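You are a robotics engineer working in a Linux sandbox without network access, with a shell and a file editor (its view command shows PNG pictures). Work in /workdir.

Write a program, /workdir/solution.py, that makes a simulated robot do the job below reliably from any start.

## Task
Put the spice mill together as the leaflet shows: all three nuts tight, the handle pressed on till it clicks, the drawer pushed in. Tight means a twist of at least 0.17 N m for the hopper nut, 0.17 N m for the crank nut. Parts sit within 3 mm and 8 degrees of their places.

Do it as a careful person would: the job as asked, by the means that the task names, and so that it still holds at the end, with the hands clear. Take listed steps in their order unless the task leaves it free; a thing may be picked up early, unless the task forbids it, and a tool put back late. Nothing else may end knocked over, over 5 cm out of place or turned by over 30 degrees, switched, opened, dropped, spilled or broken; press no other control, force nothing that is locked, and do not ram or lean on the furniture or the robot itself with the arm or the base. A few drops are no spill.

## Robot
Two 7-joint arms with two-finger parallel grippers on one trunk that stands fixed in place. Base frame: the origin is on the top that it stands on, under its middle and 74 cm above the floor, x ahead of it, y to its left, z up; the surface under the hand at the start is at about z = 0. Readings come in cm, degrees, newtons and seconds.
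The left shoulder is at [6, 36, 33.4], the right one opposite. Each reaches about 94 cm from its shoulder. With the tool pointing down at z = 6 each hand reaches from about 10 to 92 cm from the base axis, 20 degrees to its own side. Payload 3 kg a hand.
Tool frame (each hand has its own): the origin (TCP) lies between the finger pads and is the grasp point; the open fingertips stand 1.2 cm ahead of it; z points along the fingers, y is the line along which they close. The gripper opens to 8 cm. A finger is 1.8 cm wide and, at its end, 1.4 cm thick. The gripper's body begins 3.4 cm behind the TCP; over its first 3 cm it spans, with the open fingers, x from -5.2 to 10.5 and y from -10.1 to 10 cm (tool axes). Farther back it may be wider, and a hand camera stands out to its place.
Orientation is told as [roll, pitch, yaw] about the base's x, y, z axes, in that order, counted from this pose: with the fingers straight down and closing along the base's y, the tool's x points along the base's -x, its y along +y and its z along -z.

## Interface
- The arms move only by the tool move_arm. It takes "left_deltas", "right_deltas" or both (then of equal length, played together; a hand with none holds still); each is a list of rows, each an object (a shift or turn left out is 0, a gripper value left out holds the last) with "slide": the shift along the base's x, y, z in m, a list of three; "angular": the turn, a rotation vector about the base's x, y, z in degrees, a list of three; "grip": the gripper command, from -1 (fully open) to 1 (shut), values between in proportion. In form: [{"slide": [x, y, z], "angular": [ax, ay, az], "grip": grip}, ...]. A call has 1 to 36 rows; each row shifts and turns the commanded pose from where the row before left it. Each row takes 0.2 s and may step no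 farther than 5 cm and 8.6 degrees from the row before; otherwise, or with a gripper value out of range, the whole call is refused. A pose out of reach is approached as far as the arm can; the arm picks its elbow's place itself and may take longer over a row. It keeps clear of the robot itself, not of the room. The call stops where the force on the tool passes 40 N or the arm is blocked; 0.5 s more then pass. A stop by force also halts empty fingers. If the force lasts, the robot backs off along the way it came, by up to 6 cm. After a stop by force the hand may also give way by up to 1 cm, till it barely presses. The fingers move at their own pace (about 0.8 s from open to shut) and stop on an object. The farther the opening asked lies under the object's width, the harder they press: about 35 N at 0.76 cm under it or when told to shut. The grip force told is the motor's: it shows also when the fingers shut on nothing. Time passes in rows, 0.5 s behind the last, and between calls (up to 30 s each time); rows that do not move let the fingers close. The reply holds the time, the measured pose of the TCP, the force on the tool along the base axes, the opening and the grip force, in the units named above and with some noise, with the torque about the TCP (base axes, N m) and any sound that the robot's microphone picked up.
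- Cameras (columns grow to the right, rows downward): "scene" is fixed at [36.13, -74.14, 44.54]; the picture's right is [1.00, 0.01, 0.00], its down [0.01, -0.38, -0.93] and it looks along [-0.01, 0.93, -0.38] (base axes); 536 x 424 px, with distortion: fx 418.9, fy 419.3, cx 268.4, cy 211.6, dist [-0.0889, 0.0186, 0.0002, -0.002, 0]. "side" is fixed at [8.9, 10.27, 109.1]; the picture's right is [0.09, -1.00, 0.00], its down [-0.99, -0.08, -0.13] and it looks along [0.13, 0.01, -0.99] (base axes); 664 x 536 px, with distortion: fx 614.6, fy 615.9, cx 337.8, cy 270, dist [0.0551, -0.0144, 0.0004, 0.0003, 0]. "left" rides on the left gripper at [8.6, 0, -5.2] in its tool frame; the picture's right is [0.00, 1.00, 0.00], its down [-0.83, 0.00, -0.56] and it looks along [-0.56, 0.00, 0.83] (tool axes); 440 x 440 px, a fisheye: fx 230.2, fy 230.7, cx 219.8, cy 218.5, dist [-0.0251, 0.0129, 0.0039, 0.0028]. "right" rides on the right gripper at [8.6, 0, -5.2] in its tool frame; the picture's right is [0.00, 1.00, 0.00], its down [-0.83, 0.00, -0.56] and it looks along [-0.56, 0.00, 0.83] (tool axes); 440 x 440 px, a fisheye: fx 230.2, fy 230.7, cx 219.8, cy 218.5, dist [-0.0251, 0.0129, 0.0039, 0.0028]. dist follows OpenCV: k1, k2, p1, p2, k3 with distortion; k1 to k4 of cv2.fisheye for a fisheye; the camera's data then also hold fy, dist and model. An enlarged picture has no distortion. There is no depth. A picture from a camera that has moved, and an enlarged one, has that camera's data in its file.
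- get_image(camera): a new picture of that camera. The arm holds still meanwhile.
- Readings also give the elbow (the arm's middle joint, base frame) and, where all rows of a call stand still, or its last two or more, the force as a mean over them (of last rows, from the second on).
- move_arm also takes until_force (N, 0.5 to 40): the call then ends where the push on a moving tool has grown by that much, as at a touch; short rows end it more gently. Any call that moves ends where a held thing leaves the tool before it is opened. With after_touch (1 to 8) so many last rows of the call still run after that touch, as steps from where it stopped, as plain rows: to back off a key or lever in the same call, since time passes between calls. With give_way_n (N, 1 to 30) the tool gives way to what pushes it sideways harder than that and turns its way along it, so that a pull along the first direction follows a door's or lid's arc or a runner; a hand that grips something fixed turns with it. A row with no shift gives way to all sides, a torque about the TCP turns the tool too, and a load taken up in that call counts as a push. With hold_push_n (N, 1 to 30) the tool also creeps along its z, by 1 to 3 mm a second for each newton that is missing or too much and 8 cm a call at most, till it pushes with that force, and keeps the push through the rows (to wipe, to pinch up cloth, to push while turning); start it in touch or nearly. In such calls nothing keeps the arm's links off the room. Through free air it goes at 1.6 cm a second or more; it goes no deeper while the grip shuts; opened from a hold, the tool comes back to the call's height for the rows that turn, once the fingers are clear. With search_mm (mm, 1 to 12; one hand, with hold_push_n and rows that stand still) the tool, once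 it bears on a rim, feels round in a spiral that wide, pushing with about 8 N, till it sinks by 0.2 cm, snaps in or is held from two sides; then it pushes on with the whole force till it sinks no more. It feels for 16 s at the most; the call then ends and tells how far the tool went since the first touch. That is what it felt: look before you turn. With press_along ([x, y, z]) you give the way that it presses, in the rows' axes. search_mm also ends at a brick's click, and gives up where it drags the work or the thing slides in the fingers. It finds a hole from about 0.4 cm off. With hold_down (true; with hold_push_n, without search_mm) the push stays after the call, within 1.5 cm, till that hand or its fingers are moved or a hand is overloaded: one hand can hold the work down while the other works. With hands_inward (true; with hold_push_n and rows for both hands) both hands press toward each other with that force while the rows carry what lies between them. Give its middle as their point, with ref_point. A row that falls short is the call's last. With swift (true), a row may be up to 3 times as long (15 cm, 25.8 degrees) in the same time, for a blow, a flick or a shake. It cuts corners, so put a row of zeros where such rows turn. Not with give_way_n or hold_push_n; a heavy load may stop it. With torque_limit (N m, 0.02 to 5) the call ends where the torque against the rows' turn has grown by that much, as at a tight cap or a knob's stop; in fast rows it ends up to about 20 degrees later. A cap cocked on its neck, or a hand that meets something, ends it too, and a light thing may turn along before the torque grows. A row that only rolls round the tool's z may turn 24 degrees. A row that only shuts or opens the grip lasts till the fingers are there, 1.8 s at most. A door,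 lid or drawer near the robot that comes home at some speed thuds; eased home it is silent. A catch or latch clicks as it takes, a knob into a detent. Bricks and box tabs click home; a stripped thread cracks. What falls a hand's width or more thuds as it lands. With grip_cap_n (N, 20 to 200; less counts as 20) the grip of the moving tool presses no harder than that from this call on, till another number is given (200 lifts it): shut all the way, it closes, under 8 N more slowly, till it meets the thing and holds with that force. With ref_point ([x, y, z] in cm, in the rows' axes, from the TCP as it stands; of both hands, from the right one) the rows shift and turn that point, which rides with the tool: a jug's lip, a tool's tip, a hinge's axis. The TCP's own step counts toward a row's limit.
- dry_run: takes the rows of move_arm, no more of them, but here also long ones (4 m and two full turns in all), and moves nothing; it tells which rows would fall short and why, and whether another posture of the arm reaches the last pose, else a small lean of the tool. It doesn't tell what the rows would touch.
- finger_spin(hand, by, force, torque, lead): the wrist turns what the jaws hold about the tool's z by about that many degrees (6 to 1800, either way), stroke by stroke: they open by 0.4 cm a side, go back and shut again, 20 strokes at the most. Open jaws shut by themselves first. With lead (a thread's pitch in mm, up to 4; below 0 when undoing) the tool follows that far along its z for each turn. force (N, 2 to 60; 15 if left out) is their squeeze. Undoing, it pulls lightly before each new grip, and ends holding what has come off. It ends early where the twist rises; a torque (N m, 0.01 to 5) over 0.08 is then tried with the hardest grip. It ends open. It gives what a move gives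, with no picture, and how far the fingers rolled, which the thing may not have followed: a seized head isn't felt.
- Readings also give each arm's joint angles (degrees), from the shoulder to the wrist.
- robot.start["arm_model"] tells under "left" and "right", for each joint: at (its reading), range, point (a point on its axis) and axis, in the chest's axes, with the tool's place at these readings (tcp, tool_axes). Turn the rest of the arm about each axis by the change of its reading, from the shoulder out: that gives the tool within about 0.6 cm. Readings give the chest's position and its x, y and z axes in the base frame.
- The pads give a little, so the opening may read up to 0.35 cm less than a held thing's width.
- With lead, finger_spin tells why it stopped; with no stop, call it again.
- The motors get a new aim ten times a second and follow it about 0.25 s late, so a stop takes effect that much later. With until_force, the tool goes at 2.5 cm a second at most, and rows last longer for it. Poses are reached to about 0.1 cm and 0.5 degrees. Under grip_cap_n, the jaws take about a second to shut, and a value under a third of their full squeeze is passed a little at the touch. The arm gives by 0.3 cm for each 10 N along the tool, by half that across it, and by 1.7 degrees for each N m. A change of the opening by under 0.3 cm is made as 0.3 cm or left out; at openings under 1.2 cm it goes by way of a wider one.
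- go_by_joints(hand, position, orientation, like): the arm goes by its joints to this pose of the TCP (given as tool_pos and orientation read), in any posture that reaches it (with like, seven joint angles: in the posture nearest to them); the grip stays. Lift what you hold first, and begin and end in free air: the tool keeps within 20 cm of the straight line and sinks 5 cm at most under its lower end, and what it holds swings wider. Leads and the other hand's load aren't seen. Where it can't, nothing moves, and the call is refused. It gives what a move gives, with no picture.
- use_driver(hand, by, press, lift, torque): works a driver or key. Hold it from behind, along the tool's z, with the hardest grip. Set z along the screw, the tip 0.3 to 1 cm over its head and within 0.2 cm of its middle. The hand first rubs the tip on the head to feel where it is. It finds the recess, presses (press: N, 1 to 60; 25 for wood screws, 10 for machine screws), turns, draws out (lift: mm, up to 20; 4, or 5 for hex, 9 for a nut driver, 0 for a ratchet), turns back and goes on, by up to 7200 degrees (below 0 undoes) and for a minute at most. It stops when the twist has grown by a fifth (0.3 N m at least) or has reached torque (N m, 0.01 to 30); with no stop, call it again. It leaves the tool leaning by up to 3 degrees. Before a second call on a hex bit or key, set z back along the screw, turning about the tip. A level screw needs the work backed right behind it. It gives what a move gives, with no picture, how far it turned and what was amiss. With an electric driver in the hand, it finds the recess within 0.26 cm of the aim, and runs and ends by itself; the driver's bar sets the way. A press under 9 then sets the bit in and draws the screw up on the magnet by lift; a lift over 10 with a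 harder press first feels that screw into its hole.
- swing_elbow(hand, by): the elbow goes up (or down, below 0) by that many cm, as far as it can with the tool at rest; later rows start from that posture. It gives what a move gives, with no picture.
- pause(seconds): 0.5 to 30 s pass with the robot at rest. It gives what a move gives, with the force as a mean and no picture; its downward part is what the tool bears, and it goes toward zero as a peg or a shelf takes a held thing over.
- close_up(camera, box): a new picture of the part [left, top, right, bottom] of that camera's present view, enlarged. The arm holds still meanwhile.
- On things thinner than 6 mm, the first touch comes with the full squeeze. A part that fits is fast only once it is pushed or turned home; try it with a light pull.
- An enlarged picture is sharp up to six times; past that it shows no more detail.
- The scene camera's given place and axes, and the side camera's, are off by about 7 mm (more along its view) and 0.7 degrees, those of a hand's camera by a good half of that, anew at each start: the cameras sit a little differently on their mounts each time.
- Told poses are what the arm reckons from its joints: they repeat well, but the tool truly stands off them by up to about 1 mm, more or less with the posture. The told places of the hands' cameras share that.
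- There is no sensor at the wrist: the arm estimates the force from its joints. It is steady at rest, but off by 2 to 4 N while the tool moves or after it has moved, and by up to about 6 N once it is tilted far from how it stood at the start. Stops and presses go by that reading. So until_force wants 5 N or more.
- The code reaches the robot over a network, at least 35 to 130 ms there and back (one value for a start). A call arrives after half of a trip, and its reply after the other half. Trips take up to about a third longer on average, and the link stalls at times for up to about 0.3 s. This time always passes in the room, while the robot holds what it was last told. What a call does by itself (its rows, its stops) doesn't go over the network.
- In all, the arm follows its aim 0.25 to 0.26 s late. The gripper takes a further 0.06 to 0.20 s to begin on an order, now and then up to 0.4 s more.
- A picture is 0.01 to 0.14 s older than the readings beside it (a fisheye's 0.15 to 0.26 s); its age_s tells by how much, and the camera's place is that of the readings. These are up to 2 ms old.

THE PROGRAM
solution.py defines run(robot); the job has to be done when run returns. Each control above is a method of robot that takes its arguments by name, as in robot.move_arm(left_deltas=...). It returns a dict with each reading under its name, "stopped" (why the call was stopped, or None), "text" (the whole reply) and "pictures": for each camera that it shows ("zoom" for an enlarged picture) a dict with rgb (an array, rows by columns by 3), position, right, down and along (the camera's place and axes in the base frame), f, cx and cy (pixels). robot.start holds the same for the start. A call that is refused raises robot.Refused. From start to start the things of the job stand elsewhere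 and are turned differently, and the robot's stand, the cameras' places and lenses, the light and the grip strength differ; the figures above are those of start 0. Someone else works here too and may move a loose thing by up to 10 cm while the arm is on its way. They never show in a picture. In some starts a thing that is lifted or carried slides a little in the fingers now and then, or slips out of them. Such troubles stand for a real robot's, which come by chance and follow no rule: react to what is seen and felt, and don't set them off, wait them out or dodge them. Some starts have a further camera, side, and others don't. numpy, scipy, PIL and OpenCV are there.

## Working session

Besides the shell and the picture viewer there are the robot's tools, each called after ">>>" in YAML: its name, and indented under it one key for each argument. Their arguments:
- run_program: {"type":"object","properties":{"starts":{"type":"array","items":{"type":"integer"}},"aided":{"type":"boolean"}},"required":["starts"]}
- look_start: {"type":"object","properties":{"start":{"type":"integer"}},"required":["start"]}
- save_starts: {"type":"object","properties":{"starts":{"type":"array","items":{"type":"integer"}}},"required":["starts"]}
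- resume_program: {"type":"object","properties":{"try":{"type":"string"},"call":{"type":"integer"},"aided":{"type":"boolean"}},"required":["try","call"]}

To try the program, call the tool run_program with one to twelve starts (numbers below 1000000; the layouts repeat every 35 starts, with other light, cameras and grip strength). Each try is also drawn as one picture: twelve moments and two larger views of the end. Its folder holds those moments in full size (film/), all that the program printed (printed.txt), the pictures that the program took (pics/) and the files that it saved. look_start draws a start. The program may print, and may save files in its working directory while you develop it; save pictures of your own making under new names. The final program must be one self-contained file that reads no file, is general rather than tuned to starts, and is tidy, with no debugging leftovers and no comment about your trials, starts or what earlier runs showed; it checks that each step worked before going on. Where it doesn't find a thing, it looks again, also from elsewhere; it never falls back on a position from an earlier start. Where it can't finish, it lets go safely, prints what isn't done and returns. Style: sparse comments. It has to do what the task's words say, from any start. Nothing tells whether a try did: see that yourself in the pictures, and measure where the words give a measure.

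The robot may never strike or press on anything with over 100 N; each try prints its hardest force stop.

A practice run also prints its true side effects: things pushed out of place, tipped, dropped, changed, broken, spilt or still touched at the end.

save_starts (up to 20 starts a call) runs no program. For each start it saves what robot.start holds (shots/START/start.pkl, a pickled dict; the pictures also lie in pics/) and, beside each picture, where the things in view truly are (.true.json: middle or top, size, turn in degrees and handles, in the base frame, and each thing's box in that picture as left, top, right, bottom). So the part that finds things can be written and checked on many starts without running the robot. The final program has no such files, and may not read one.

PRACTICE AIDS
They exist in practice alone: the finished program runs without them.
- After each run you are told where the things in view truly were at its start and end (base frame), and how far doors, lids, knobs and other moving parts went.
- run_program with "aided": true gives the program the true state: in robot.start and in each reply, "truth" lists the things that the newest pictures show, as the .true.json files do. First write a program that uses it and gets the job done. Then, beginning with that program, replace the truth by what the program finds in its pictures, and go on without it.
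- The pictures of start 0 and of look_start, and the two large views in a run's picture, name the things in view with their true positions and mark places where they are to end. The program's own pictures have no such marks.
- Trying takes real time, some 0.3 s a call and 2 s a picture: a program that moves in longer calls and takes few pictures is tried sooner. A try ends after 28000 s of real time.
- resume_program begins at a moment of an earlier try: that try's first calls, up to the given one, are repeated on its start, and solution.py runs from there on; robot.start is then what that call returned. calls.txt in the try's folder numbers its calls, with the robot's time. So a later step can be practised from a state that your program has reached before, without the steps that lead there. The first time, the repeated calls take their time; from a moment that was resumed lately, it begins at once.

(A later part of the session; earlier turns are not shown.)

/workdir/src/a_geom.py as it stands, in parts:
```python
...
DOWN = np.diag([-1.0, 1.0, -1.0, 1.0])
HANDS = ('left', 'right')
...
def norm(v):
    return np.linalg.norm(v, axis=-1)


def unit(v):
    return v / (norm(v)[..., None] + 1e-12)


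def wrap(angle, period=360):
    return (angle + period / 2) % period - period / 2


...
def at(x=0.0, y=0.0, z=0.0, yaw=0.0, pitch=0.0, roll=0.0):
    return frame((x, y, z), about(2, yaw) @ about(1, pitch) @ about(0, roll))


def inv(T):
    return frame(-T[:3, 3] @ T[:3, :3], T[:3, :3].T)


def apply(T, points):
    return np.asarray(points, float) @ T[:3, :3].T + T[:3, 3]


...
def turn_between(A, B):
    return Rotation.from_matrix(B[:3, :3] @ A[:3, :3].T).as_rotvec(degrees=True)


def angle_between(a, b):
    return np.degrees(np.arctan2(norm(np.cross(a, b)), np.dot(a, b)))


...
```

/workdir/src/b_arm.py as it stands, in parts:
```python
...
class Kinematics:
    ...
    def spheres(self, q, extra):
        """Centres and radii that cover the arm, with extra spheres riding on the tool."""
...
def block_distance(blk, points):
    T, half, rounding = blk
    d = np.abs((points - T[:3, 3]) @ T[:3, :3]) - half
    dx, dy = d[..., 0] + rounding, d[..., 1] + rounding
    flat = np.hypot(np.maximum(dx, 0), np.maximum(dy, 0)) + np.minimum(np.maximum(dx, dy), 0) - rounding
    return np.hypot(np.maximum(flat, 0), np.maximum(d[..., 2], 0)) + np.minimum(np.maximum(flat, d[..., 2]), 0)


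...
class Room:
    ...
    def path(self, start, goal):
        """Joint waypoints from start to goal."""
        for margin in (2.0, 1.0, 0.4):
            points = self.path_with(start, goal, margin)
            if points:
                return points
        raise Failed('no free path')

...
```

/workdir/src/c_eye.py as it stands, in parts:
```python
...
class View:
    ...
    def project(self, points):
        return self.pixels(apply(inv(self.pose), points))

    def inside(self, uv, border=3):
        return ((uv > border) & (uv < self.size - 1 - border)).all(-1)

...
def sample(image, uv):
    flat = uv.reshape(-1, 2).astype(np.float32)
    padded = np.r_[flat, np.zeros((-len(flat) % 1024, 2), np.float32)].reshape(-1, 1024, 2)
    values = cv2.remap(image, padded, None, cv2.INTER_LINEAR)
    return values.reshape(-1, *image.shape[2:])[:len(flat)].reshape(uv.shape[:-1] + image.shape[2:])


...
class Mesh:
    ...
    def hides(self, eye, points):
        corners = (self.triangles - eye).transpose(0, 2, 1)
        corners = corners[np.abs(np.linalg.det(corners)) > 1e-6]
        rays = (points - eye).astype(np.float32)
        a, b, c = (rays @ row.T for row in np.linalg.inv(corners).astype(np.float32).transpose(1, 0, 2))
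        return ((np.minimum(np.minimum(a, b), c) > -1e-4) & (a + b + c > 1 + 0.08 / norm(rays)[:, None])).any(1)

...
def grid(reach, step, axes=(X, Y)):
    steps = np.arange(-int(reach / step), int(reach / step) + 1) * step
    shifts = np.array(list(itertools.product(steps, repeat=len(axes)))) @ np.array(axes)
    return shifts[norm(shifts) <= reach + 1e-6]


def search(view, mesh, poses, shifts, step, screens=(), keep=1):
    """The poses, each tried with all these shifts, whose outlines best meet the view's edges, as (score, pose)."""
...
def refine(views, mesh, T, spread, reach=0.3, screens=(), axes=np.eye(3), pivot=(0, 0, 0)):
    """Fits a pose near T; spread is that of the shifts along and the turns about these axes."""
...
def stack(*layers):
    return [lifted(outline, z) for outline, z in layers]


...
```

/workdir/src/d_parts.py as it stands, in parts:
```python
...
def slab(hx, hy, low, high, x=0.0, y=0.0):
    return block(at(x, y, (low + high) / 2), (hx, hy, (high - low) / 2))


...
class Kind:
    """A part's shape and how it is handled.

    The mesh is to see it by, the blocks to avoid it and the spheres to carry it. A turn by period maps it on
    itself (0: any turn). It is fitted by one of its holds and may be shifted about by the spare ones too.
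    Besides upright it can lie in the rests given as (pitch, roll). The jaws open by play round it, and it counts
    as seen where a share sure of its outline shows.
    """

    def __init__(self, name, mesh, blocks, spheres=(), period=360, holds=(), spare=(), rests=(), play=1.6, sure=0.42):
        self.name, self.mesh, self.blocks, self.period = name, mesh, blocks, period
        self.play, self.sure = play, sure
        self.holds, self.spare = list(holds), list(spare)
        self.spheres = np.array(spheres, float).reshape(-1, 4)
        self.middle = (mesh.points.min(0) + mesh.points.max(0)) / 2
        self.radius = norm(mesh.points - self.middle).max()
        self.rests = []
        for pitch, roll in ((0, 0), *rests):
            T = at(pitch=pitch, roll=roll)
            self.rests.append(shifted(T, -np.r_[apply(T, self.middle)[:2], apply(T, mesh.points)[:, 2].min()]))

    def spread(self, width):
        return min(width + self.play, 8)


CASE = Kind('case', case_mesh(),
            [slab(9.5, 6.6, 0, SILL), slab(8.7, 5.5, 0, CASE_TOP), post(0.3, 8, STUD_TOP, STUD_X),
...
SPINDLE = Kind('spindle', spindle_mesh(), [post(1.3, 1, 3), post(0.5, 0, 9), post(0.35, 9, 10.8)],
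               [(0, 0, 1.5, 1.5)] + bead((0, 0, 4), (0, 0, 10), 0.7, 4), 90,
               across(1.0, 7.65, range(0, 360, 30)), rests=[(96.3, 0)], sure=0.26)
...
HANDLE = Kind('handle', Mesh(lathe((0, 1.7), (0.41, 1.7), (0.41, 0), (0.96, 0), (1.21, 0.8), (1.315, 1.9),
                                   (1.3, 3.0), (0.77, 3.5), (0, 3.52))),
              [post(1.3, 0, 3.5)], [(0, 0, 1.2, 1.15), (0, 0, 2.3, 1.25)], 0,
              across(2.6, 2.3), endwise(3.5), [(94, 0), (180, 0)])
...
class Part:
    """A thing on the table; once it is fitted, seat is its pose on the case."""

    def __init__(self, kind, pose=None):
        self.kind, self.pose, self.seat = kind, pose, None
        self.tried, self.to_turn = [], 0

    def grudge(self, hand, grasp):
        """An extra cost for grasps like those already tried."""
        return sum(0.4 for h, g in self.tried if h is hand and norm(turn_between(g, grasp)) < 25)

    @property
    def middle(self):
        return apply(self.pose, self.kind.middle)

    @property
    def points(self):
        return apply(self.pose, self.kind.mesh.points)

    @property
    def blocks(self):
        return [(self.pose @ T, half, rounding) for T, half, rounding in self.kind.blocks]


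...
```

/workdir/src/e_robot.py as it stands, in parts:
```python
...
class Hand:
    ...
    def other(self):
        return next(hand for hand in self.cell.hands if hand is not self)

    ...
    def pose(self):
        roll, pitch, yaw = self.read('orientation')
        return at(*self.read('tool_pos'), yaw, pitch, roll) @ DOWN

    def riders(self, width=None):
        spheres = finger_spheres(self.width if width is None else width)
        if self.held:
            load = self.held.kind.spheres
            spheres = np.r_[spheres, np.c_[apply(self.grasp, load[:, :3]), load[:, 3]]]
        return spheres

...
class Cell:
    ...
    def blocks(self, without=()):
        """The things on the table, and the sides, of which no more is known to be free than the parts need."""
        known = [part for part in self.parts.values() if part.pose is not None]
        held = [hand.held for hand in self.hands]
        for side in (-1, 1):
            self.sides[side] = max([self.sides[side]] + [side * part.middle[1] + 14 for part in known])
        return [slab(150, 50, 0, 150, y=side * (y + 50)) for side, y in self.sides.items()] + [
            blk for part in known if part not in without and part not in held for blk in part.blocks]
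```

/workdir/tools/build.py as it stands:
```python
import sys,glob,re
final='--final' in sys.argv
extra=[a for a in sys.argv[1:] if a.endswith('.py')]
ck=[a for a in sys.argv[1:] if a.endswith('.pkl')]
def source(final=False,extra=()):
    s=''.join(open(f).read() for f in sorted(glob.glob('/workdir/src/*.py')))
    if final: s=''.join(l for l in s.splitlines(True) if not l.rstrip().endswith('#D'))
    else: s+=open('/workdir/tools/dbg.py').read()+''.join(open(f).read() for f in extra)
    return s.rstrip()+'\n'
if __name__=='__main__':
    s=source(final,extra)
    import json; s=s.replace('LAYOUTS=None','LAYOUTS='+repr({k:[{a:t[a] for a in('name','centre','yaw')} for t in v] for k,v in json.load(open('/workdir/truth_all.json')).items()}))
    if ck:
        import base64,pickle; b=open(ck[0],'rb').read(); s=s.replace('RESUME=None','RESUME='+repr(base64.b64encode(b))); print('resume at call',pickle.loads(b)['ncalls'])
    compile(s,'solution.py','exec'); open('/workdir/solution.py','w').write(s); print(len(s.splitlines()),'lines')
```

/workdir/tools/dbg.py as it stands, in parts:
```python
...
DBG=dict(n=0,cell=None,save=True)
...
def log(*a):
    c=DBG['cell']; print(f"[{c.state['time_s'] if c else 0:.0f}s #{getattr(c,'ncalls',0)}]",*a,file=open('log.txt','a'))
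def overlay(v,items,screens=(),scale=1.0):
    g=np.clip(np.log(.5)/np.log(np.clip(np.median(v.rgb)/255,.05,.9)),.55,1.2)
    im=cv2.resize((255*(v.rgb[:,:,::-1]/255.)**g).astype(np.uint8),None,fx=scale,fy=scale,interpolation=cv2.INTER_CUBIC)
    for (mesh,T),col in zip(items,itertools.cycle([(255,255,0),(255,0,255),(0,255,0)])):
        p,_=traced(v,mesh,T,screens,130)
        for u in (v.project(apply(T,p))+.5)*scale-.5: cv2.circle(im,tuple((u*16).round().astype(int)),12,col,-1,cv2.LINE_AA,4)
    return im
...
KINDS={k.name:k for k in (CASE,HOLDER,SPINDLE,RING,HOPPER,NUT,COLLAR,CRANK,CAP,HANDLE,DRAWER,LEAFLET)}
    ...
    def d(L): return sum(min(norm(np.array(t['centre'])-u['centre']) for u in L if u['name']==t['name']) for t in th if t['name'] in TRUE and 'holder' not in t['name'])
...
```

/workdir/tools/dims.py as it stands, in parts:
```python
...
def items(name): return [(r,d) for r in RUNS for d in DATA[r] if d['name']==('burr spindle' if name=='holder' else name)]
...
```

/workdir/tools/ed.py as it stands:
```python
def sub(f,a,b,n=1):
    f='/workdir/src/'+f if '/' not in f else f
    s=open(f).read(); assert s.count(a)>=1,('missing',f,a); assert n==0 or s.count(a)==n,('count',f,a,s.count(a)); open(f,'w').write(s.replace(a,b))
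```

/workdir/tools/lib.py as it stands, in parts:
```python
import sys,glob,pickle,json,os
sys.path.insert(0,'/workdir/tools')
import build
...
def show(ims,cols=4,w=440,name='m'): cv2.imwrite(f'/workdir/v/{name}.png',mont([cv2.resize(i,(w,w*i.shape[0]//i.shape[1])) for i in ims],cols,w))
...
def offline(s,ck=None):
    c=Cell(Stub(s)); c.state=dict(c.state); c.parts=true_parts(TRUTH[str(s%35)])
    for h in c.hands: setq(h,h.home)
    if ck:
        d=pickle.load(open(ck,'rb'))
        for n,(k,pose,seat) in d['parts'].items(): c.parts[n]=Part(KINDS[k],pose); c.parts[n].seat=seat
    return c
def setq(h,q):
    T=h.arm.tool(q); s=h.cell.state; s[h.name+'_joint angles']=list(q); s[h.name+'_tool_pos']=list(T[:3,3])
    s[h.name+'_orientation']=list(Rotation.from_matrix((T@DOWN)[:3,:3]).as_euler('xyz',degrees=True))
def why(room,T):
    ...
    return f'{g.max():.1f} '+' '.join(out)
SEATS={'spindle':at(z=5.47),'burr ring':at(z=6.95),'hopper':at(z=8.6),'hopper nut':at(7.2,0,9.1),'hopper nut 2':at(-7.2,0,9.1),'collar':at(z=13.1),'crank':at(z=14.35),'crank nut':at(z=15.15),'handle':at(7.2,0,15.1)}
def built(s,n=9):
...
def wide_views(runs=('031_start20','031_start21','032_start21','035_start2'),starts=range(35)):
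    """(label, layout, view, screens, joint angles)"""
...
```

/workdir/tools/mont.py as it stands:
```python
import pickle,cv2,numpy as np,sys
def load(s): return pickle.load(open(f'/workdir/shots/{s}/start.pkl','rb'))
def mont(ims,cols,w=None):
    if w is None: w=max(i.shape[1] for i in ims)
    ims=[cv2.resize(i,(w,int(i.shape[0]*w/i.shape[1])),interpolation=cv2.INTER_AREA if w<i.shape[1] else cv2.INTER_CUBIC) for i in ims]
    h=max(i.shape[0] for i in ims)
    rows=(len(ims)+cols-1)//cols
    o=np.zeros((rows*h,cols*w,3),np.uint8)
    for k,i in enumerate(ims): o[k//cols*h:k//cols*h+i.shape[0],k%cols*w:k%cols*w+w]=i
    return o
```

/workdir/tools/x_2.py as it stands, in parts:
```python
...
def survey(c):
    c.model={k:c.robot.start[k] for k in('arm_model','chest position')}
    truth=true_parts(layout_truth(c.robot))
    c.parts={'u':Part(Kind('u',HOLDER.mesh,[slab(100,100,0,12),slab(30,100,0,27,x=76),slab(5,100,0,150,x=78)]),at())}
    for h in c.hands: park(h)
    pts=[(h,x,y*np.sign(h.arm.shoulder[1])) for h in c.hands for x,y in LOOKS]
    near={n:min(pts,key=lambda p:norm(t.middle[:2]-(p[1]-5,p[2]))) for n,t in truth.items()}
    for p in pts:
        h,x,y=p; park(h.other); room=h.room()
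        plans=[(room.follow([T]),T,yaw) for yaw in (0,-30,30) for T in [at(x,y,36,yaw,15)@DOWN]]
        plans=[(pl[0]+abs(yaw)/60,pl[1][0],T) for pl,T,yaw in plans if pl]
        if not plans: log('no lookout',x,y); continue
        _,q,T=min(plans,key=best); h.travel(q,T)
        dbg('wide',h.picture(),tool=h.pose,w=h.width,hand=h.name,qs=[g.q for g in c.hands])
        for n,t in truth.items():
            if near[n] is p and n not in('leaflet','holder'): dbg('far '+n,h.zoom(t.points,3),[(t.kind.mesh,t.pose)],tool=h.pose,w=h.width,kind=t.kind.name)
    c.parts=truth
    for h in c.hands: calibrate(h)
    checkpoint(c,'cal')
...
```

View /workdir/v/m.png

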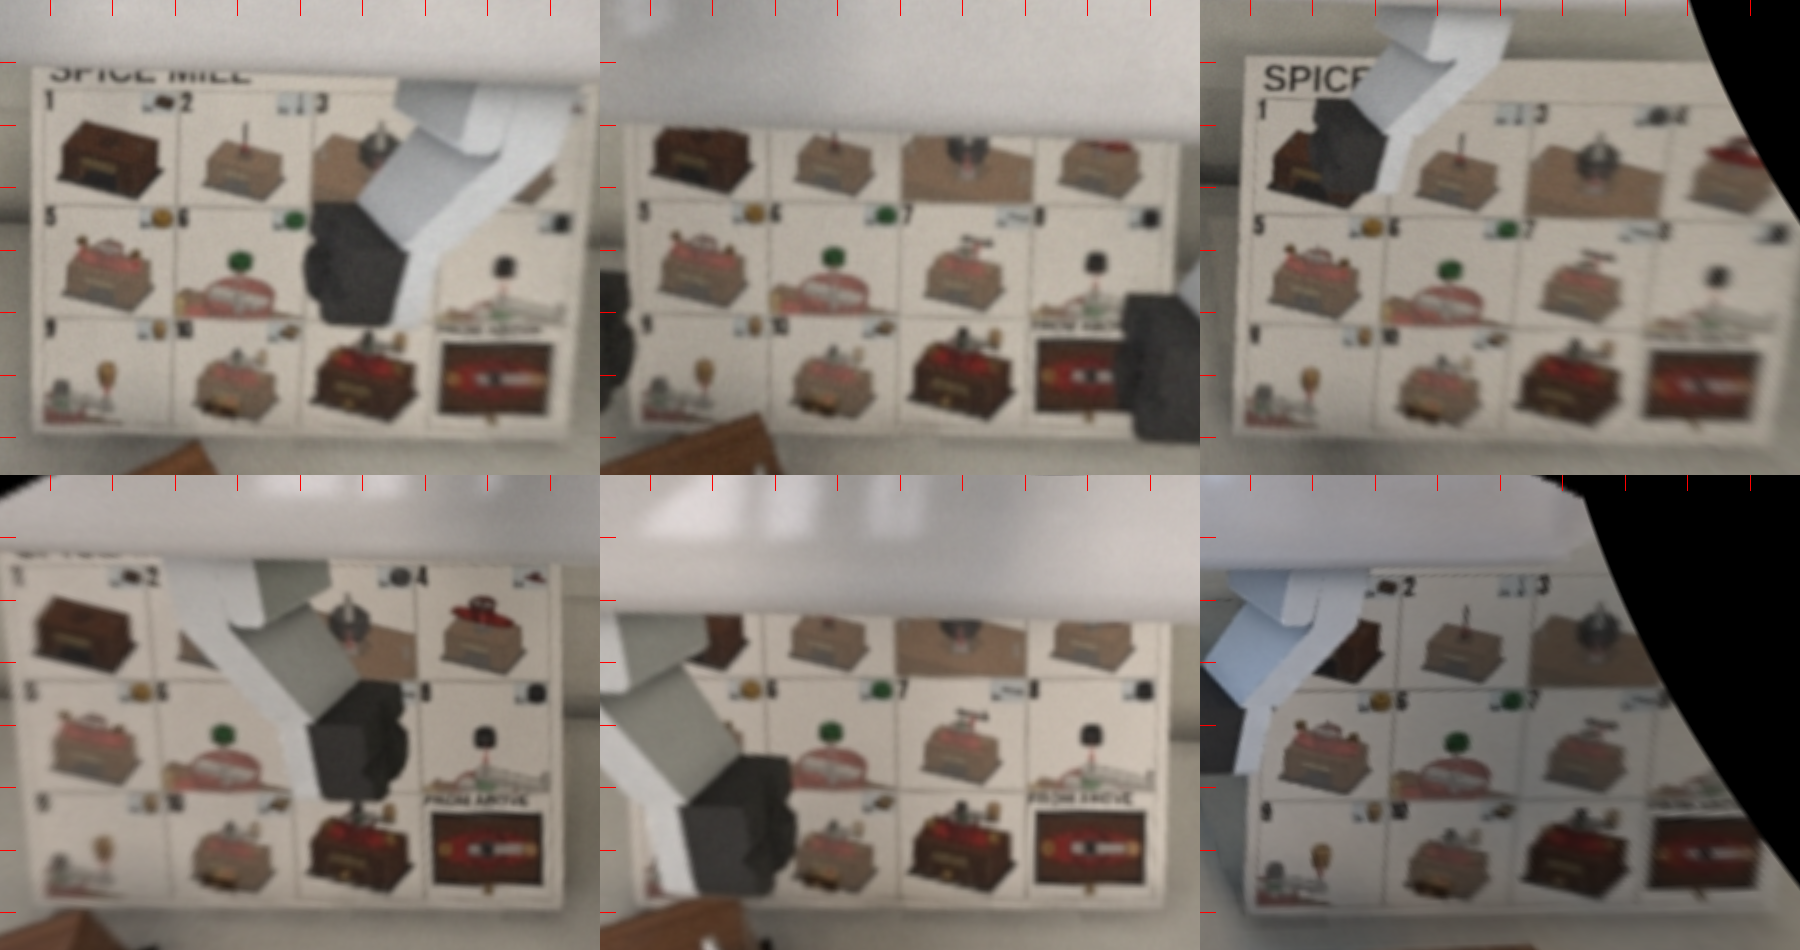

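```bash
cd /workdir && python3 -c "
import json;T=json.load(open('truth_all.json'))
print({tuple(t['size']) for v in T.values() for t in v if 'leaflet' in t['name']})
print({t['name'] for v in T.values() for t in v})"
cat > src/j_find.py <<'EOF'


# ---------------------------------------------------------------- finding things

TABLE = np.stack(np.meshgrid(np.arange(-6, 72, 0.4), np.arange(-76, 76, 0.4), [0.0]), -1)[:, :, 0]


def blurred(image, sigma):
    return cv2.GaussianBlur(image.astype(np.float32), (0, 0), sigma)


def colours(view):
    """Each pixel's red and yellow cast, brightness and detail, as log ratios to the bare table near it."""
    light = np.log(blurred(view.rgb, 0.7) + 8)
    shade, cast = light.mean(2), -np.diff(light, axis=2)
    detail = np.abs(shade - blurred(shade, 2))
    grey = (norm(cast) < 0.3) & (shade > np.median(shade) - 0.8) & (blurred(detail, 2) < 0.025)
    bare = (grey & (norm(cast - np.median(cast[grey], 0)) < 0.17))[..., None]
    values = np.dstack([cast, shade])
    table = (blurred(values * bare, 12) + 0.02 * np.median(values[grey], 0)) / (blurred(bare, 12)[..., None] + 0.02)
    return np.dstack([values - table, detail])


def likeness(colour, tint):
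    """Which of these colours suit the tint (red cast, yellow cast, greatest brightness); glare may pale it."""
    cast, full = colour[..., :2], norm(np.array(tint[:2]))
    depth = np.clip(cast @ unit(np.array(tint[:2])), 0.5 * full, 1.5 * full)
    off = norm(cast - depth[..., None] * unit(np.array(tint[:2])))
    return (off < np.maximum(0.06 + 0.15 * depth, 0.13 * (full == 0))) & (colour[..., 2] < tint[2])


def in_sight(hand, eye, points, without=()):
    """Which of these points no known thing hides."""
    cell, rays = hand.cell, np.linspace(points, eye, 40)
    blocks = cell.stand + [blk for part in cell.known if part not in without for blk in part.blocks]
    seen = np.min([block_distance(blk, rays) for blk in blocks], (0, 1)) > 0.3
    centres, radii = hand.other.arm.spheres(hand.other.q, hand.other.riders())
    seen &= (norm(rays[:, :, None] - centres[0]) - radii).min((0, 2)) > 0
    for mesh, T in hand.screens:
        seen &= ~mesh.hides(apply(inv(T), eye), apply(inv(T), points))
    return seen


def spots(hand, view, colour, kind):
    """Places on the table that have this kind's colour and about its size."""
    eye, points = view.pose[:3, 3], TABLE + min(kind.middle[2], 0.55 * kind.radius) * Z
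    like = likeness(colour, kind.tint) & ((colour[..., 3] > 0.03) | (kind.tint != STEEL))
    like = sample(like.astype(np.float32), view.project(points)) * (norm((points - eye)[..., :2]) < 1.3 * eye[2])
    strength = blurred(like, 0.9 * kind.radius) - blurred(like, 2.7 * kind.radius)
    window = np.ones((int(2 * kind.radius) | 1,) * 2, np.uint8)
    peak = (strength > 0.07) & (strength == cv2.dilate(strength, window))
    found = points[peak][np.argsort(-strength[peak])[:200]]
    return found[in_sight(hand, eye, found)][:5] if len(found) else []


def match(view, part, spot, reach, screens):
    """The pose near this spot in which the part best suits the picture, as (score, pose)."""
    kind, found = part.kind, []
    step = max(reach / 9, 0.15)
    for rest in part.rests:
        period = 360 if rest[2, 2] ** 2 < 0.9 else kind.period or 1
        yaws = np.linspace(0, period, int(np.radians(period) * kind.radius / step / 2.5) + 1, endpoint=False)
        for sector in np.array_split(yaws, max(period // 90, 1)):
            poses = [at(*spot[:2], 0, yaw) @ rest for yaw in sector]
            found += [(score, T, rest) for score, T in search(view, kind.mesh, poses, grid(reach, step), step, screens)]
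    results = [(0.0, None)]
    for _, T, rest in sorted(found, key=best)[-4:]:
        score, T = refine([view], kind.mesh, T, (0.4, 0.4, 0, 0, 0, 8), 1.5 * step, screens, pivot=kind.middle)
        results.append((score - 0.06 * (rest is not part.rests[0]), T))
    return max(results, key=best)


def plausible(hand, view, colour, part, pose):
    """Whether most of the part is in view at this pose, has its colour and stands on the grey table."""
    kind, eye = part.kind, view.pose[:3, 3]
    points = apply(pose, kind.mesh.points[::len(kind.mesh.points) // 60 + 1])
    seen = view.inside(view.project(points)) & in_sight(hand, eye, points + 0.4 * Z, [hand.cell.parts['holder']] * (kind is SPINDLE))
    shape = np.zeros(colour.shape[:2], np.uint8)
    for corners in view.project(apply(pose, kind.mesh.triangles)).round().astype(np.int32):
        cv2.fillConvexPoly(shape, corners, 1)
    around = cv2.dilate(shape, np.ones((21, 21), np.uint8)) > cv2.dilate(shape, np.ones((7, 7), np.uint8))
    shares = seen.mean(), likeness(colour[shape > 0], kind.tint).mean(), likeness(colour[around], STEEL).mean()
    log('plausible', kind.name, np.round(shares, 2))  #D
    DBG['shares'] = shares  #D
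    return shares[0] > 0.7 and shares[1] > 0.3 and shares[2] > 0.4
EOF
cat > /tmp/e.py <<'EOF'
import sys; sys.path.insert(0,'/workdir/tools')
from ed import sub
sub('d_parts.py','''    Besides upright it can lie in the rests given as (pitch, roll). The jaws open by play round it, and it counts
    as seen where a share sure of its outline shows.
    """

    def __init__(self, name, mesh, blocks, spheres=(), period=360, holds=(), spare=(), rests=(), play=1.6, sure=0.42):
        self.name, self.mesh, self.blocks, self.period = name, mesh, blocks, period
''','''    Besides upright it can lie in the rests given as (pitch, roll). The jaws open by play round it, and it counts
    as seen where a share sure of its outline shows.
    """

    def __init__(self, name, tint, mesh, blocks, spheres=(), period=360, holds=(), spare=(), rests=(), play=1.6, sure=0.42):
        self.name, self.tint, self.mesh, self.blocks, self.period = name, tint, mesh, blocks, period
''')
sub('d_parts.py',"CASE = Kind('case', ","""# Tints: log ratios of red to green and of green to blue, and the greatest brightness, all against the table's.
WALNUT, BEECH, RED, BRASS, GREEN = (0.29, 0.2, 0), (0.16, 0.26, 0.4), (0.7, 0.03, 0.3), (0.2, 0.66, 2), (-0.42, 0.3, 0)
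STEEL, IRON, BLACK = (0, 0, 2), (0, 0, -0.3), (0, 0, -0.6)

CASE = Kind('case', WALNUT, """)
for n,t in {'holder':'BEECH','spindle':'STEEL','burr ring':'IRON','hopper':'RED','hopper nut':'BRASS','collar':'GREEN','crank':'STEEL','crank nut':'BLACK','handle':'BEECH','drawer':'BEECH','mill':'WALNUT','leaflet':'WALNUT'}.items():
    sub('d_parts.py',f"Kind('{n}', ",f"Kind('{n}', {t}, ")
sub('d_parts.py','''    @property
    def middle(self):
        return apply(self.pose, self.kind.middle)
''','''    @property
    def rests(self):
        """The ways it may lie on the table, the likeliest first."""
        return self.kind.rests[1:] + self.kind.rests[:1] * (self.kind is HANDLE) if self.kind in (SPINDLE, HANDLE) else self.kind.rests

    @property
    def middle(self):
        return apply(self.pose, self.kind.middle)
''')
sub('e_robot.py','''    @property
    def loose(self):''','''    @property
    def known(self):
        held = [hand.held for hand in self.hands]
        return [part for part in self.parts.values() if part.pose is not None and part not in held]

    @property
    def loose(self):''')
sub('e_robot.py','''        known = [part for part in self.parts.values() if part.pose is not None]
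        held = [hand.held for hand in self.hands]
        for side in (-1, 1):
            self.sides[side] = max([self.sides[side]] + [side * part.middle[1] + 14 for part in known])
        return [slab(150, 50, 0, 150, y=side * (y + 50)) for side, y in self.sides.items()] + [
            blk for part in known if part not in without and part not in held for blk in part.blocks]
''','''        for side in (-1, 1):
            self.sides[side] = max([self.sides[side]] + [side * part.middle[1] + 14 for part in self.known])
        return [slab(150, 50, 0, 150, y=side * (y + 50)) for side, y in self.sides.items()] + [
            blk for part in self.known if part not in without for blk in part.blocks]
''')
EOF
python3 /tmp/e.py; sed -i "s/Kind('u',HOLDER.mesh/Kind('u',STEEL,HOLDER.mesh/" tools/x_2.py
cat > tools/t_find.py <<'EOF'
from lib import *
import lib,time
G=lib.__dict__; G['log']=lambda *a:0
part_i,nparts=int(sys.argv[1]),int(sys.argv[2]); only=sys.argv[3:] 
res=[]
for i,(lab,s,v,sc,hn,qs) in enumerate(wide_views()):
    if i%nparts!=part_i: continue
    c=offline(s); P=c.parts
    for g,q in zip(c.hands,qs): setq(g,np.array(q))
    h=c.hands[HANDS.index(hn)]; c.state[hn+'_tool_pos']=list(sc[0][1][:3,3]); c.state[hn+'_orientation']=list(Rotation.from_matrix((sc[0][1]@DOWN)[:3,:3]).as_euler('xyz',degrees=True))
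    col=colours(v); true={n:p.pose for n,p in P.items()}
    for n,p in P.items():
        if n in('leaflet','hopper nut 2','spindle') or (only and n not in only): continue
        k=p.kind; t0=time.time()
        for m,o in P.items(): o.pose=true[m] if (o.kind.radius>k.radius and not(m=='spindle' and n=='holder')) or m in('leaflet','case') and m!=n else None
        goals=[true[m] for m,o in P.items() if o.kind is k]
        hit=[False]*len(goals)
        for sp in spots(h,v,col,k):
            s_,T=match(v,p,sp,.5*k.radius+.6,sc)
            if T is None: continue
            ok=plausible(h,v,col,p,T); d=[norm(apply(T,k.middle)-apply(g,k.middle)) for g in goals]; j=int(np.argmin(d))
            right=d[j]<1.6
            if right and hit[j]: continue
            hit[j]|=right
            ang=norm(turn_between(T,goals[j])); err=abs(wrap(ang,k.period or 360)) if k.period else angle_between(T[:3,2],goals[j][:3,2])
            res.append((lab,n,'right' if right else 'false',round(s_,2),np.round(DBG['shares'],2),ok,round(err),T[:3,3].round()))
        for g,x in zip(goals,hit):
            if not x:
                pts=apply(g,k.mesh.points[::7]); eye=v.pose[:3,3]
                vis=(v.inside(v.project(pts))&in_sight(h,eye,pts+.4*Z)).mean(); sl=norm((pts.mean(0)-eye)[:2])/eye[2]
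                if vis>.8 and sl<1.1: res.append((lab,n,'missed',0,(round(vis,2),round(sl,2)),False,0,g[:3,3].round()))
        res.append((lab,n,'time',time.time()-t0))
pickle.dump(res,open(f'/tmp/find{part_i}.pkl','wb'))
EOF
cat > tools/t_find2.py <<'EOF'
import pickle,numpy as np
res=sum((pickle.load(open(f'/tmp/find{i}.pkl','rb')) for i in range(2)),[])
for n in sorted({r[1] for r in res}):
    R=[r for r in res if r[1]==n and r[2]=='right']; F=[r for r in res if r[1]==n and r[2]=='false']; M=[r for r in res if r[1]==n and r[2]=='missed']
    ok=[r for r in R if r[5]]
    print(f"{n}: right {len(R)} ok {len(ok)} min score {min(r[3] for r in ok):.2f} turned {sum(r[6]>15 for r in ok)} | false {len(F)} plausible {sum(r[5] for r in F)} | missed {len(M)} | time {np.mean([r[3] for r in res if r[1]==n and r[2]=='time']):.1f}")
    for r in [r for r in R if not r[5] and r[4][0]>.7][:4]+sorted([r for r in F if r[5] and r[3]>.35],key=lambda r:-r[3])[:5]+M[:5]: print('     ',r[0],*r[2:])
EOF
cd tools; export OMP_NUM_THREADS=1; time (python3 t_find.py 0 2 & python3 t_find.py 1 2; wait); python3 t_find2.py
```

```text
{(42.0, 19.3, 26.5)}
{'mill crank', 'burr spindle', 'burr ring', 'crank nut', 'spice mill case', 'hopper nut', 'mill drawer', 'spindle collar', 'mill hopper', 'spindle holder', 'mill leaflet', 'crank handle'}
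burr ring: right 55 ok 53 min score 0.38 turned 3 | false 444 plausible 147 | missed 2 | time 0.8
      031_start21d004 false 0.67 [1.   0.89 1.  ] True 14 [39. 15.  2.]
      032_start21d004 false 0.65 [1.   0.81 1.  ] True 19 [39. 17.  2.]
      s21l false 0.56 [0.74 0.41 0.64] True 30 [ 42. -30.   2.]
      s4l false 0.53 [0.7  0.79 0.59] True 2 [42. -1.  2.]
      s9l false 0.53 [0.85 0.69 0.61] True 3 [45.  4.  2.]
      031_start21d004 missed 0 (np.float64(1.0), np.float64(0.76)) False 0 [40. 14.  0.]
      032_start21d004 missed 0 (np.float64(1.0), np.float64(0.76)) False 0 [40. 14.  0.]
case: right 85 ok 69 min score 0.49 turned 24 | false 58 plausible 1 | missed 0 | time 0.3
      s6l false 0.66 [0.72 0.33 0.98] True 0 [35. -5. -0.]
collar: right 57 ok 56 min score 0.44 turned 8 | false 212 plausible 15 | missed 2 | time 0.3
      032_start21d012 false 0.82 [1.  0.6 1. ] True 90 [17.  2.  1.]
      031_start21d012 false 0.81 [1.   0.43 1.  ] True 90 [17.  2.  1.]
      s27l false 0.78 [1.   0.73 1.  ] True 90 [44. 41.  1.]
      s25r false 0.77 [1.  0.6 1. ] True 90 [50. 35.  1.]
      s21r false 0.6 [1.   0.6  0.96] True 90 [18.  4.  1.]
      s27l missed 0 (np.float64(1.0), np.float64(0.67)) False 0 [43. 43.  0.]
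      s21r missed 0 (np.float64(1.0), np.float64(1.09)) False 0 [16.  5.  0.]
crank: right 24 ok 20 min score 0.65 turned 3 | false 485 plausible 304 | missed 14 | time 2.1
      s13r false 0.78 [0.88 0.72 0.91] True 173 [36. -1.  1.]
      s30r false 0.78 [0.74 1.   1.  ] True 169 [20. -8.  1.]
      s20r false 0.74 [0.86 0.8  0.56] True 151 [ 32. -16.   1.]
      s9r false 0.7 [0.74 1.   1.  ] True 115 [ 34. -27.   0.]
      031_start21d004 false 0.69 [0.88 0.68 0.63] True 178 [35. -1.  1.]
      s11l missed 0 (np.float64(1.0), np.float64(0.55)) False 0 [43. -3.  0.]
      s22l missed 0 (np.float64(0.93), np.float64(0.93)) False 0 [ 32. -21.   0.]
      s26l missed 0 (np.float64(1.0), np.float64(1.01)) False 0 [16.  9.  0.]
      031_start20d017 missed 0 (np.float64(1.0), np.float64(0.7)) False 0 [ 18. -35.   0.]
      035_start2d007 missed 0 (np.float64(1.0), np.float64(0.91)) False 0 [ 20. -28.   0.]
crank nut: right 46 ok 42 min score 0.63 turned 3 | false 446 plausible 73 | missed 4 | time 0.6
      s13r false 0.64 [0.84 0.42 0.59] True 90 [34. 16.  1.]
      031_start21d012 false 0.62 [0.73 0.36 0.64] True 90 [ 42. -14.   1.]
      031_start21d012 false 0.58 [0.91 0.38 0.7 ] True 90 [ 26. -14.   1.]
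      s29r false 0.51 [0.75 0.62 0.99] True 90 [35. 23.  1.]
      s5l false 0.5 [0.84 0.58 0.72] True 90 [40. 16.  1.]
      s17l missed 0 (np.float64(1.0), np.float64(1.01)) False 0 [28. -7.  0.]
      s19l missed 0 (np.float64(1.0), np.float64(1.09)) False 0 [30. -9.  0.]
      s20l missed 0 (np.float64(1.0), np.float64(1.07)) False 0 [ 31. -33.   0.]
      s26r missed 0 (np.float64(1.0), np.float64(1.02)) False 0 [ 27. -28.   0.]
drawer: right 66 ok 61 min score 0.54 turned 9 | false 148 plausible 38 | missed 1 | time 0.8
      s29l false 0.61 [0.75 0.85 0.97] True 180 [43.  4.  4.]
      032_start21d018 false 0.58 [0.75 0.35 0.81] True 134 [28. 15.  5.]
      031_start21d018 false 0.52 [0.77 0.36 0.78] True 134 [28. 15.  5.]
      s22l false 0.44 [1.   0.56 0.99] True 129 [36. 22.  5.]
      s4l false 0.43 [1.   0.36 0.8 ] True 131 [48.  6.  5.]
      s5l missed 0 (np.float64(0.83), np.float64(1.0)) False 0 [ 32. -15.   0.]
handle: right 50 ok 44 min score 0.59 turned 17 | false 238 plausible 116 | missed 1 | time 0.4
      s3l right 0.48 [1.   0.3  0.75] False 36 [35. -1.  2.]
      s2l false 0.8 [0.71 0.52 0.99] True 86 [25. 13.  4.]
      031_start20d009 false 0.8 [1.   0.44 1.  ] True 94 [ 19. -20.  -0.]
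      031_start20d009 false 0.8 [1.   0.44 1.  ] True 94 [ 19. -20.  -0.]
      031_start20d017 false 0.8 [1.   0.45 1.  ] True 94 [17. -4. -0.]
      031_start20d017 false 0.8 [1.   0.45 1.  ] True 94 [17. -4. -0.]
      s18l missed 0 (np.float64(0.86), np.float64(0.86)) False 0 [ 25. -23.   1.]
holder: right 76 ok 60 min score 0.43 turned 0 | false 145 plausible 4 | missed 1 | time 0.1
      s8r false 0.59 [1.   0.6  0.56] True 5 [29. 27.  0.]
      s12l false 0.46 [0.9  0.32 0.9 ] True 13 [ 51. -20.   0.]
      s28l false 0.45 [0.8  0.31 1.  ] True 44 [ 42. -46.   0.]
      s25r false 0.43 [1.   0.58 0.79] True 7 [43. 28.  0.]
      s8r missed 0 (np.float64(1.0), np.float64(1.02)) False 0 [28. 29.  0.]
hopper: right 31 ok 20 min score 0.74 turned 0 | false 5 plausible 0 | missed 0 | time 0.1
      031_start21d009 right 0.72 [1.   0.19 0.97] False 0 [22. 24. -0.]
      031_start21d014 right 0.79 [1.   0.29 1.  ] False 1 [21. 24. -0.]
      032_start21d009 right 0.72 [1.   0.19 0.97] False 0 [22. 24. -0.]
      032_start21d014 right 0.77 [1.   0.28 1.  ] False 1 [22. 24. -0.]
hopper nut: right 101 ok 96 min score 0.56 turned 4 | false 25 plausible 2 | missed 6 | time 0.2
      s14l right 0.78 [1.   0.04 1.  ] False 90 [47.  9.  1.]
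      035_start2d016 right 0.89 [1.   0.11 1.  ] False 0 [  7. -12.  -0.]
      s7r right 0.38 [1.   0.28 0.96] False 90 [ 17. -15.   1.]
      s31r right 0.95 [1.   0.01 1.  ] False 0 [ 28. -52.  -0.]
      031_start20d007 false 0.79 [1.   0.68 0.98] True 90 [ 20. -17.   1.]
      s16r false 0.44 [0.75 0.53 0.7 ] True 90 [ 43. -10.   1.]
      s16l missed 0 (np.float64(1.0), np.float64(1.09)) False 0 [ 23. -33.   0.]
      s18l missed 0 (np.float64(1.0), np.float64(1.0)) False 0 [ 23. -27.   0.]
      s27l missed 0 (np.float64(1.0), np.float64(1.07)) False 0 [ 40. -24.   0.]
      s33l missed 0 (np.float64(1.0), np.float64(1.08)) False 0 [ 24. -22.   0.]
      s23r missed 0 (np.float64(1.0), np.float64(0.99)) False 0 [27. -6.  0.]
real	5m4.724s
user	9m43.159s
sys	0m0.535s
```

```bash
cd /workdir/tools && sed -i 's/round(err),T\[:3,3\].round()))/round(err),T[:3,3].round(),T))/; s/False,0,g\[:3,3\].round()))/False,0,g[:3,3].round(),g))/' t_find.py && sed -i 's/\*r\[2:\])/*r[2:8])/' t_find2.py && cat > t_find3.py <<'EOF'
from lib import *
res=sum((pickle.load(open(f'/tmp/find{i}.pkl','rb')) for i in range(2)),[])
V={lab:(v,sc) for lab,s,v,sc,hn,qs in wide_views()}
n,what=sys.argv[1:3]; ims=[]
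for r in sorted([r for r in res if r[1] in n.split(',') and r[2]==what and (r[5] or what=='missed')],key=lambda r:-r[3])[:24]:
    v,sc=V[r[0]]; k=KINDS[r[1]]; u=v.project(apply(r[8],k.middle)).astype(int)*3
    im=cv2.copyMakeBorder(overlay(v,[(k.mesh,r[8])]*(what!='missed'),sc,3),150,150,150,150,0)[u[1]:u[1]+300,u[0]:u[0]+300].copy()
    cv2.putText(im,f'{r[0]} {r[1]} {r[3]}',(3,15),0,.5,(0,255,255)); ims.append(im)
show(ims,6,280)
EOF
python3 - <<'EOF'
import sys; sys.path.insert(0,'/workdir/tools')
from ed import sub
sub('j_find.py',"    for rest in part.rests:\n","    for rest in part.rests[:1]:\n")
EOF
export OMP_NUM_THREADS=1; time (python3 t_find.py 0 2 crank 'burr ring' 'crank nut' & python3 t_find.py 1 2 crank 'burr ring' 'crank nut'; wait); python3 t_find2.py;  python3 t_find3.py 'crank,burr ring,crank nut' false; cp ../v/m.png ../v/m1.png; python3 t_find3.py 'crank,burr ring,crank nut' missed
```

```text
burr ring: right 57 ok 54 min score 0.51 turned 1 | false 448 plausible 199 | missed 1 | time 0.2
      031_start21d014 false 0.5 [0.74 0.46 1.  ] True 1 [68.  4. -0.]
      031_start21d005 false 0.43 [0.81 0.33 1.  ] True 21 [ 18. -39.  -0.]
      032_start21d005 false 0.43 [0.81 0.34 1.  ] True 19 [ 19. -39.  -0.]
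      035_start2d003 false 0.43 [0.89 0.31 0.66] True 6 [35.  7. -0.]
      031_start21d005 false 0.41 [0.78 0.36 1.  ] True 24 [ 23. -39.  -0.]
      s29r missed 0 (np.float64(1.0), np.float64(0.91)) False 0 [38. 28.  0.]
crank: right 24 ok 20 min score 0.68 turned 0 | false 486 plausible 320 | missed 14 | time 0.8
      s9r false 0.7 [0.74 1.   1.  ] True 115 [ 34. -27.   0.]
      s30r false 0.69 [0.74 1.   1.  ] True 180 [20. -8.  0.]
      s1l false 0.67 [0.74 0.99 1.  ] True 3 [27. 31.  0.]
      s29l false 0.66 [0.8  0.58 0.67] True 129 [46.  4. -0.]
      s12r false 0.66 [1.   0.42 0.66] True 129 [ 67. -65.  -0.]
      s11l missed 0 (np.float64(1.0), np.float64(0.55)) False 0 [43. -3.  0.]
      s22l missed 0 (np.float64(0.93), np.float64(0.93)) False 0 [ 32. -21.   0.]
      s26l missed 0 (np.float64(1.0), np.float64(1.01)) False 0 [16.  9.  0.]
      031_start20d017 missed 0 (np.float64(1.0), np.float64(0.7)) False 0 [ 18. -35.   0.]
      035_start2d007 missed 0 (np.float64(1.0), np.float64(0.91)) False 0 [ 20. -28.   0.]
crank nut: right 47 ok 43 min score 0.25 turned 0 | false 455 plausible 99 | missed 4 | time 0.1
      032_start21d004 false 0.5 [0.85 0.37 0.73] True 0 [27. -1. -0.]
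      s11l false 0.47 [0.82 0.62 0.67] True 0 [36. -4. -0.]
      s11l false 0.47 [0.82 0.63 0.67] True 0 [36. -4.  0.]
      s29r false 0.47 [0.85 0.61 0.99] True 0 [36. 24.  0.]
      031_start21d018 false 0.47 [0.98 0.5  0.86] True 0 [40. 11.  0.]
      s17l missed 0 (np.float64(1.0), np.float64(1.01)) False 0 [28. -7.  0.]
      s19l missed 0 (np.float64(1.0), np.float64(1.09)) False 0 [30. -9.  0.]
      s20l missed 0 (np.float64(1.0), np.float64(1.07)) False 0 [ 31. -33.   0.]
      s26r missed 0 (np.float64(1.0), np.float64(1.02)) False 0 [ 27. -28.   0.]
real	1m2.176s
user	2m3.129s
sys	0m0.398s
Traceback (most recent call last):
  File "/workdir/tools/t_find3.py", line 8, in <module>
    cv2.putText(im,f'{r[0]} {r[1]} {r[3]}',(3,15),0,.5,(0,255,255)); ims.append(im)
    ~~~~~~~~~~~^^^^^^^^^^^^^^^^^^^^^^^^^^^^^^^^^^^^^^^^^^^^^^^^^^^^
cv2.error: OpenCV(4.12.0) :-1: error: (-5:Bad argument) in function 'putText'
> Overload resolution failed:
>  - Layout of the output array img is incompatible with cv::Mat
>  - Expected Ptr<cv::UMat> for argument 'img'
```

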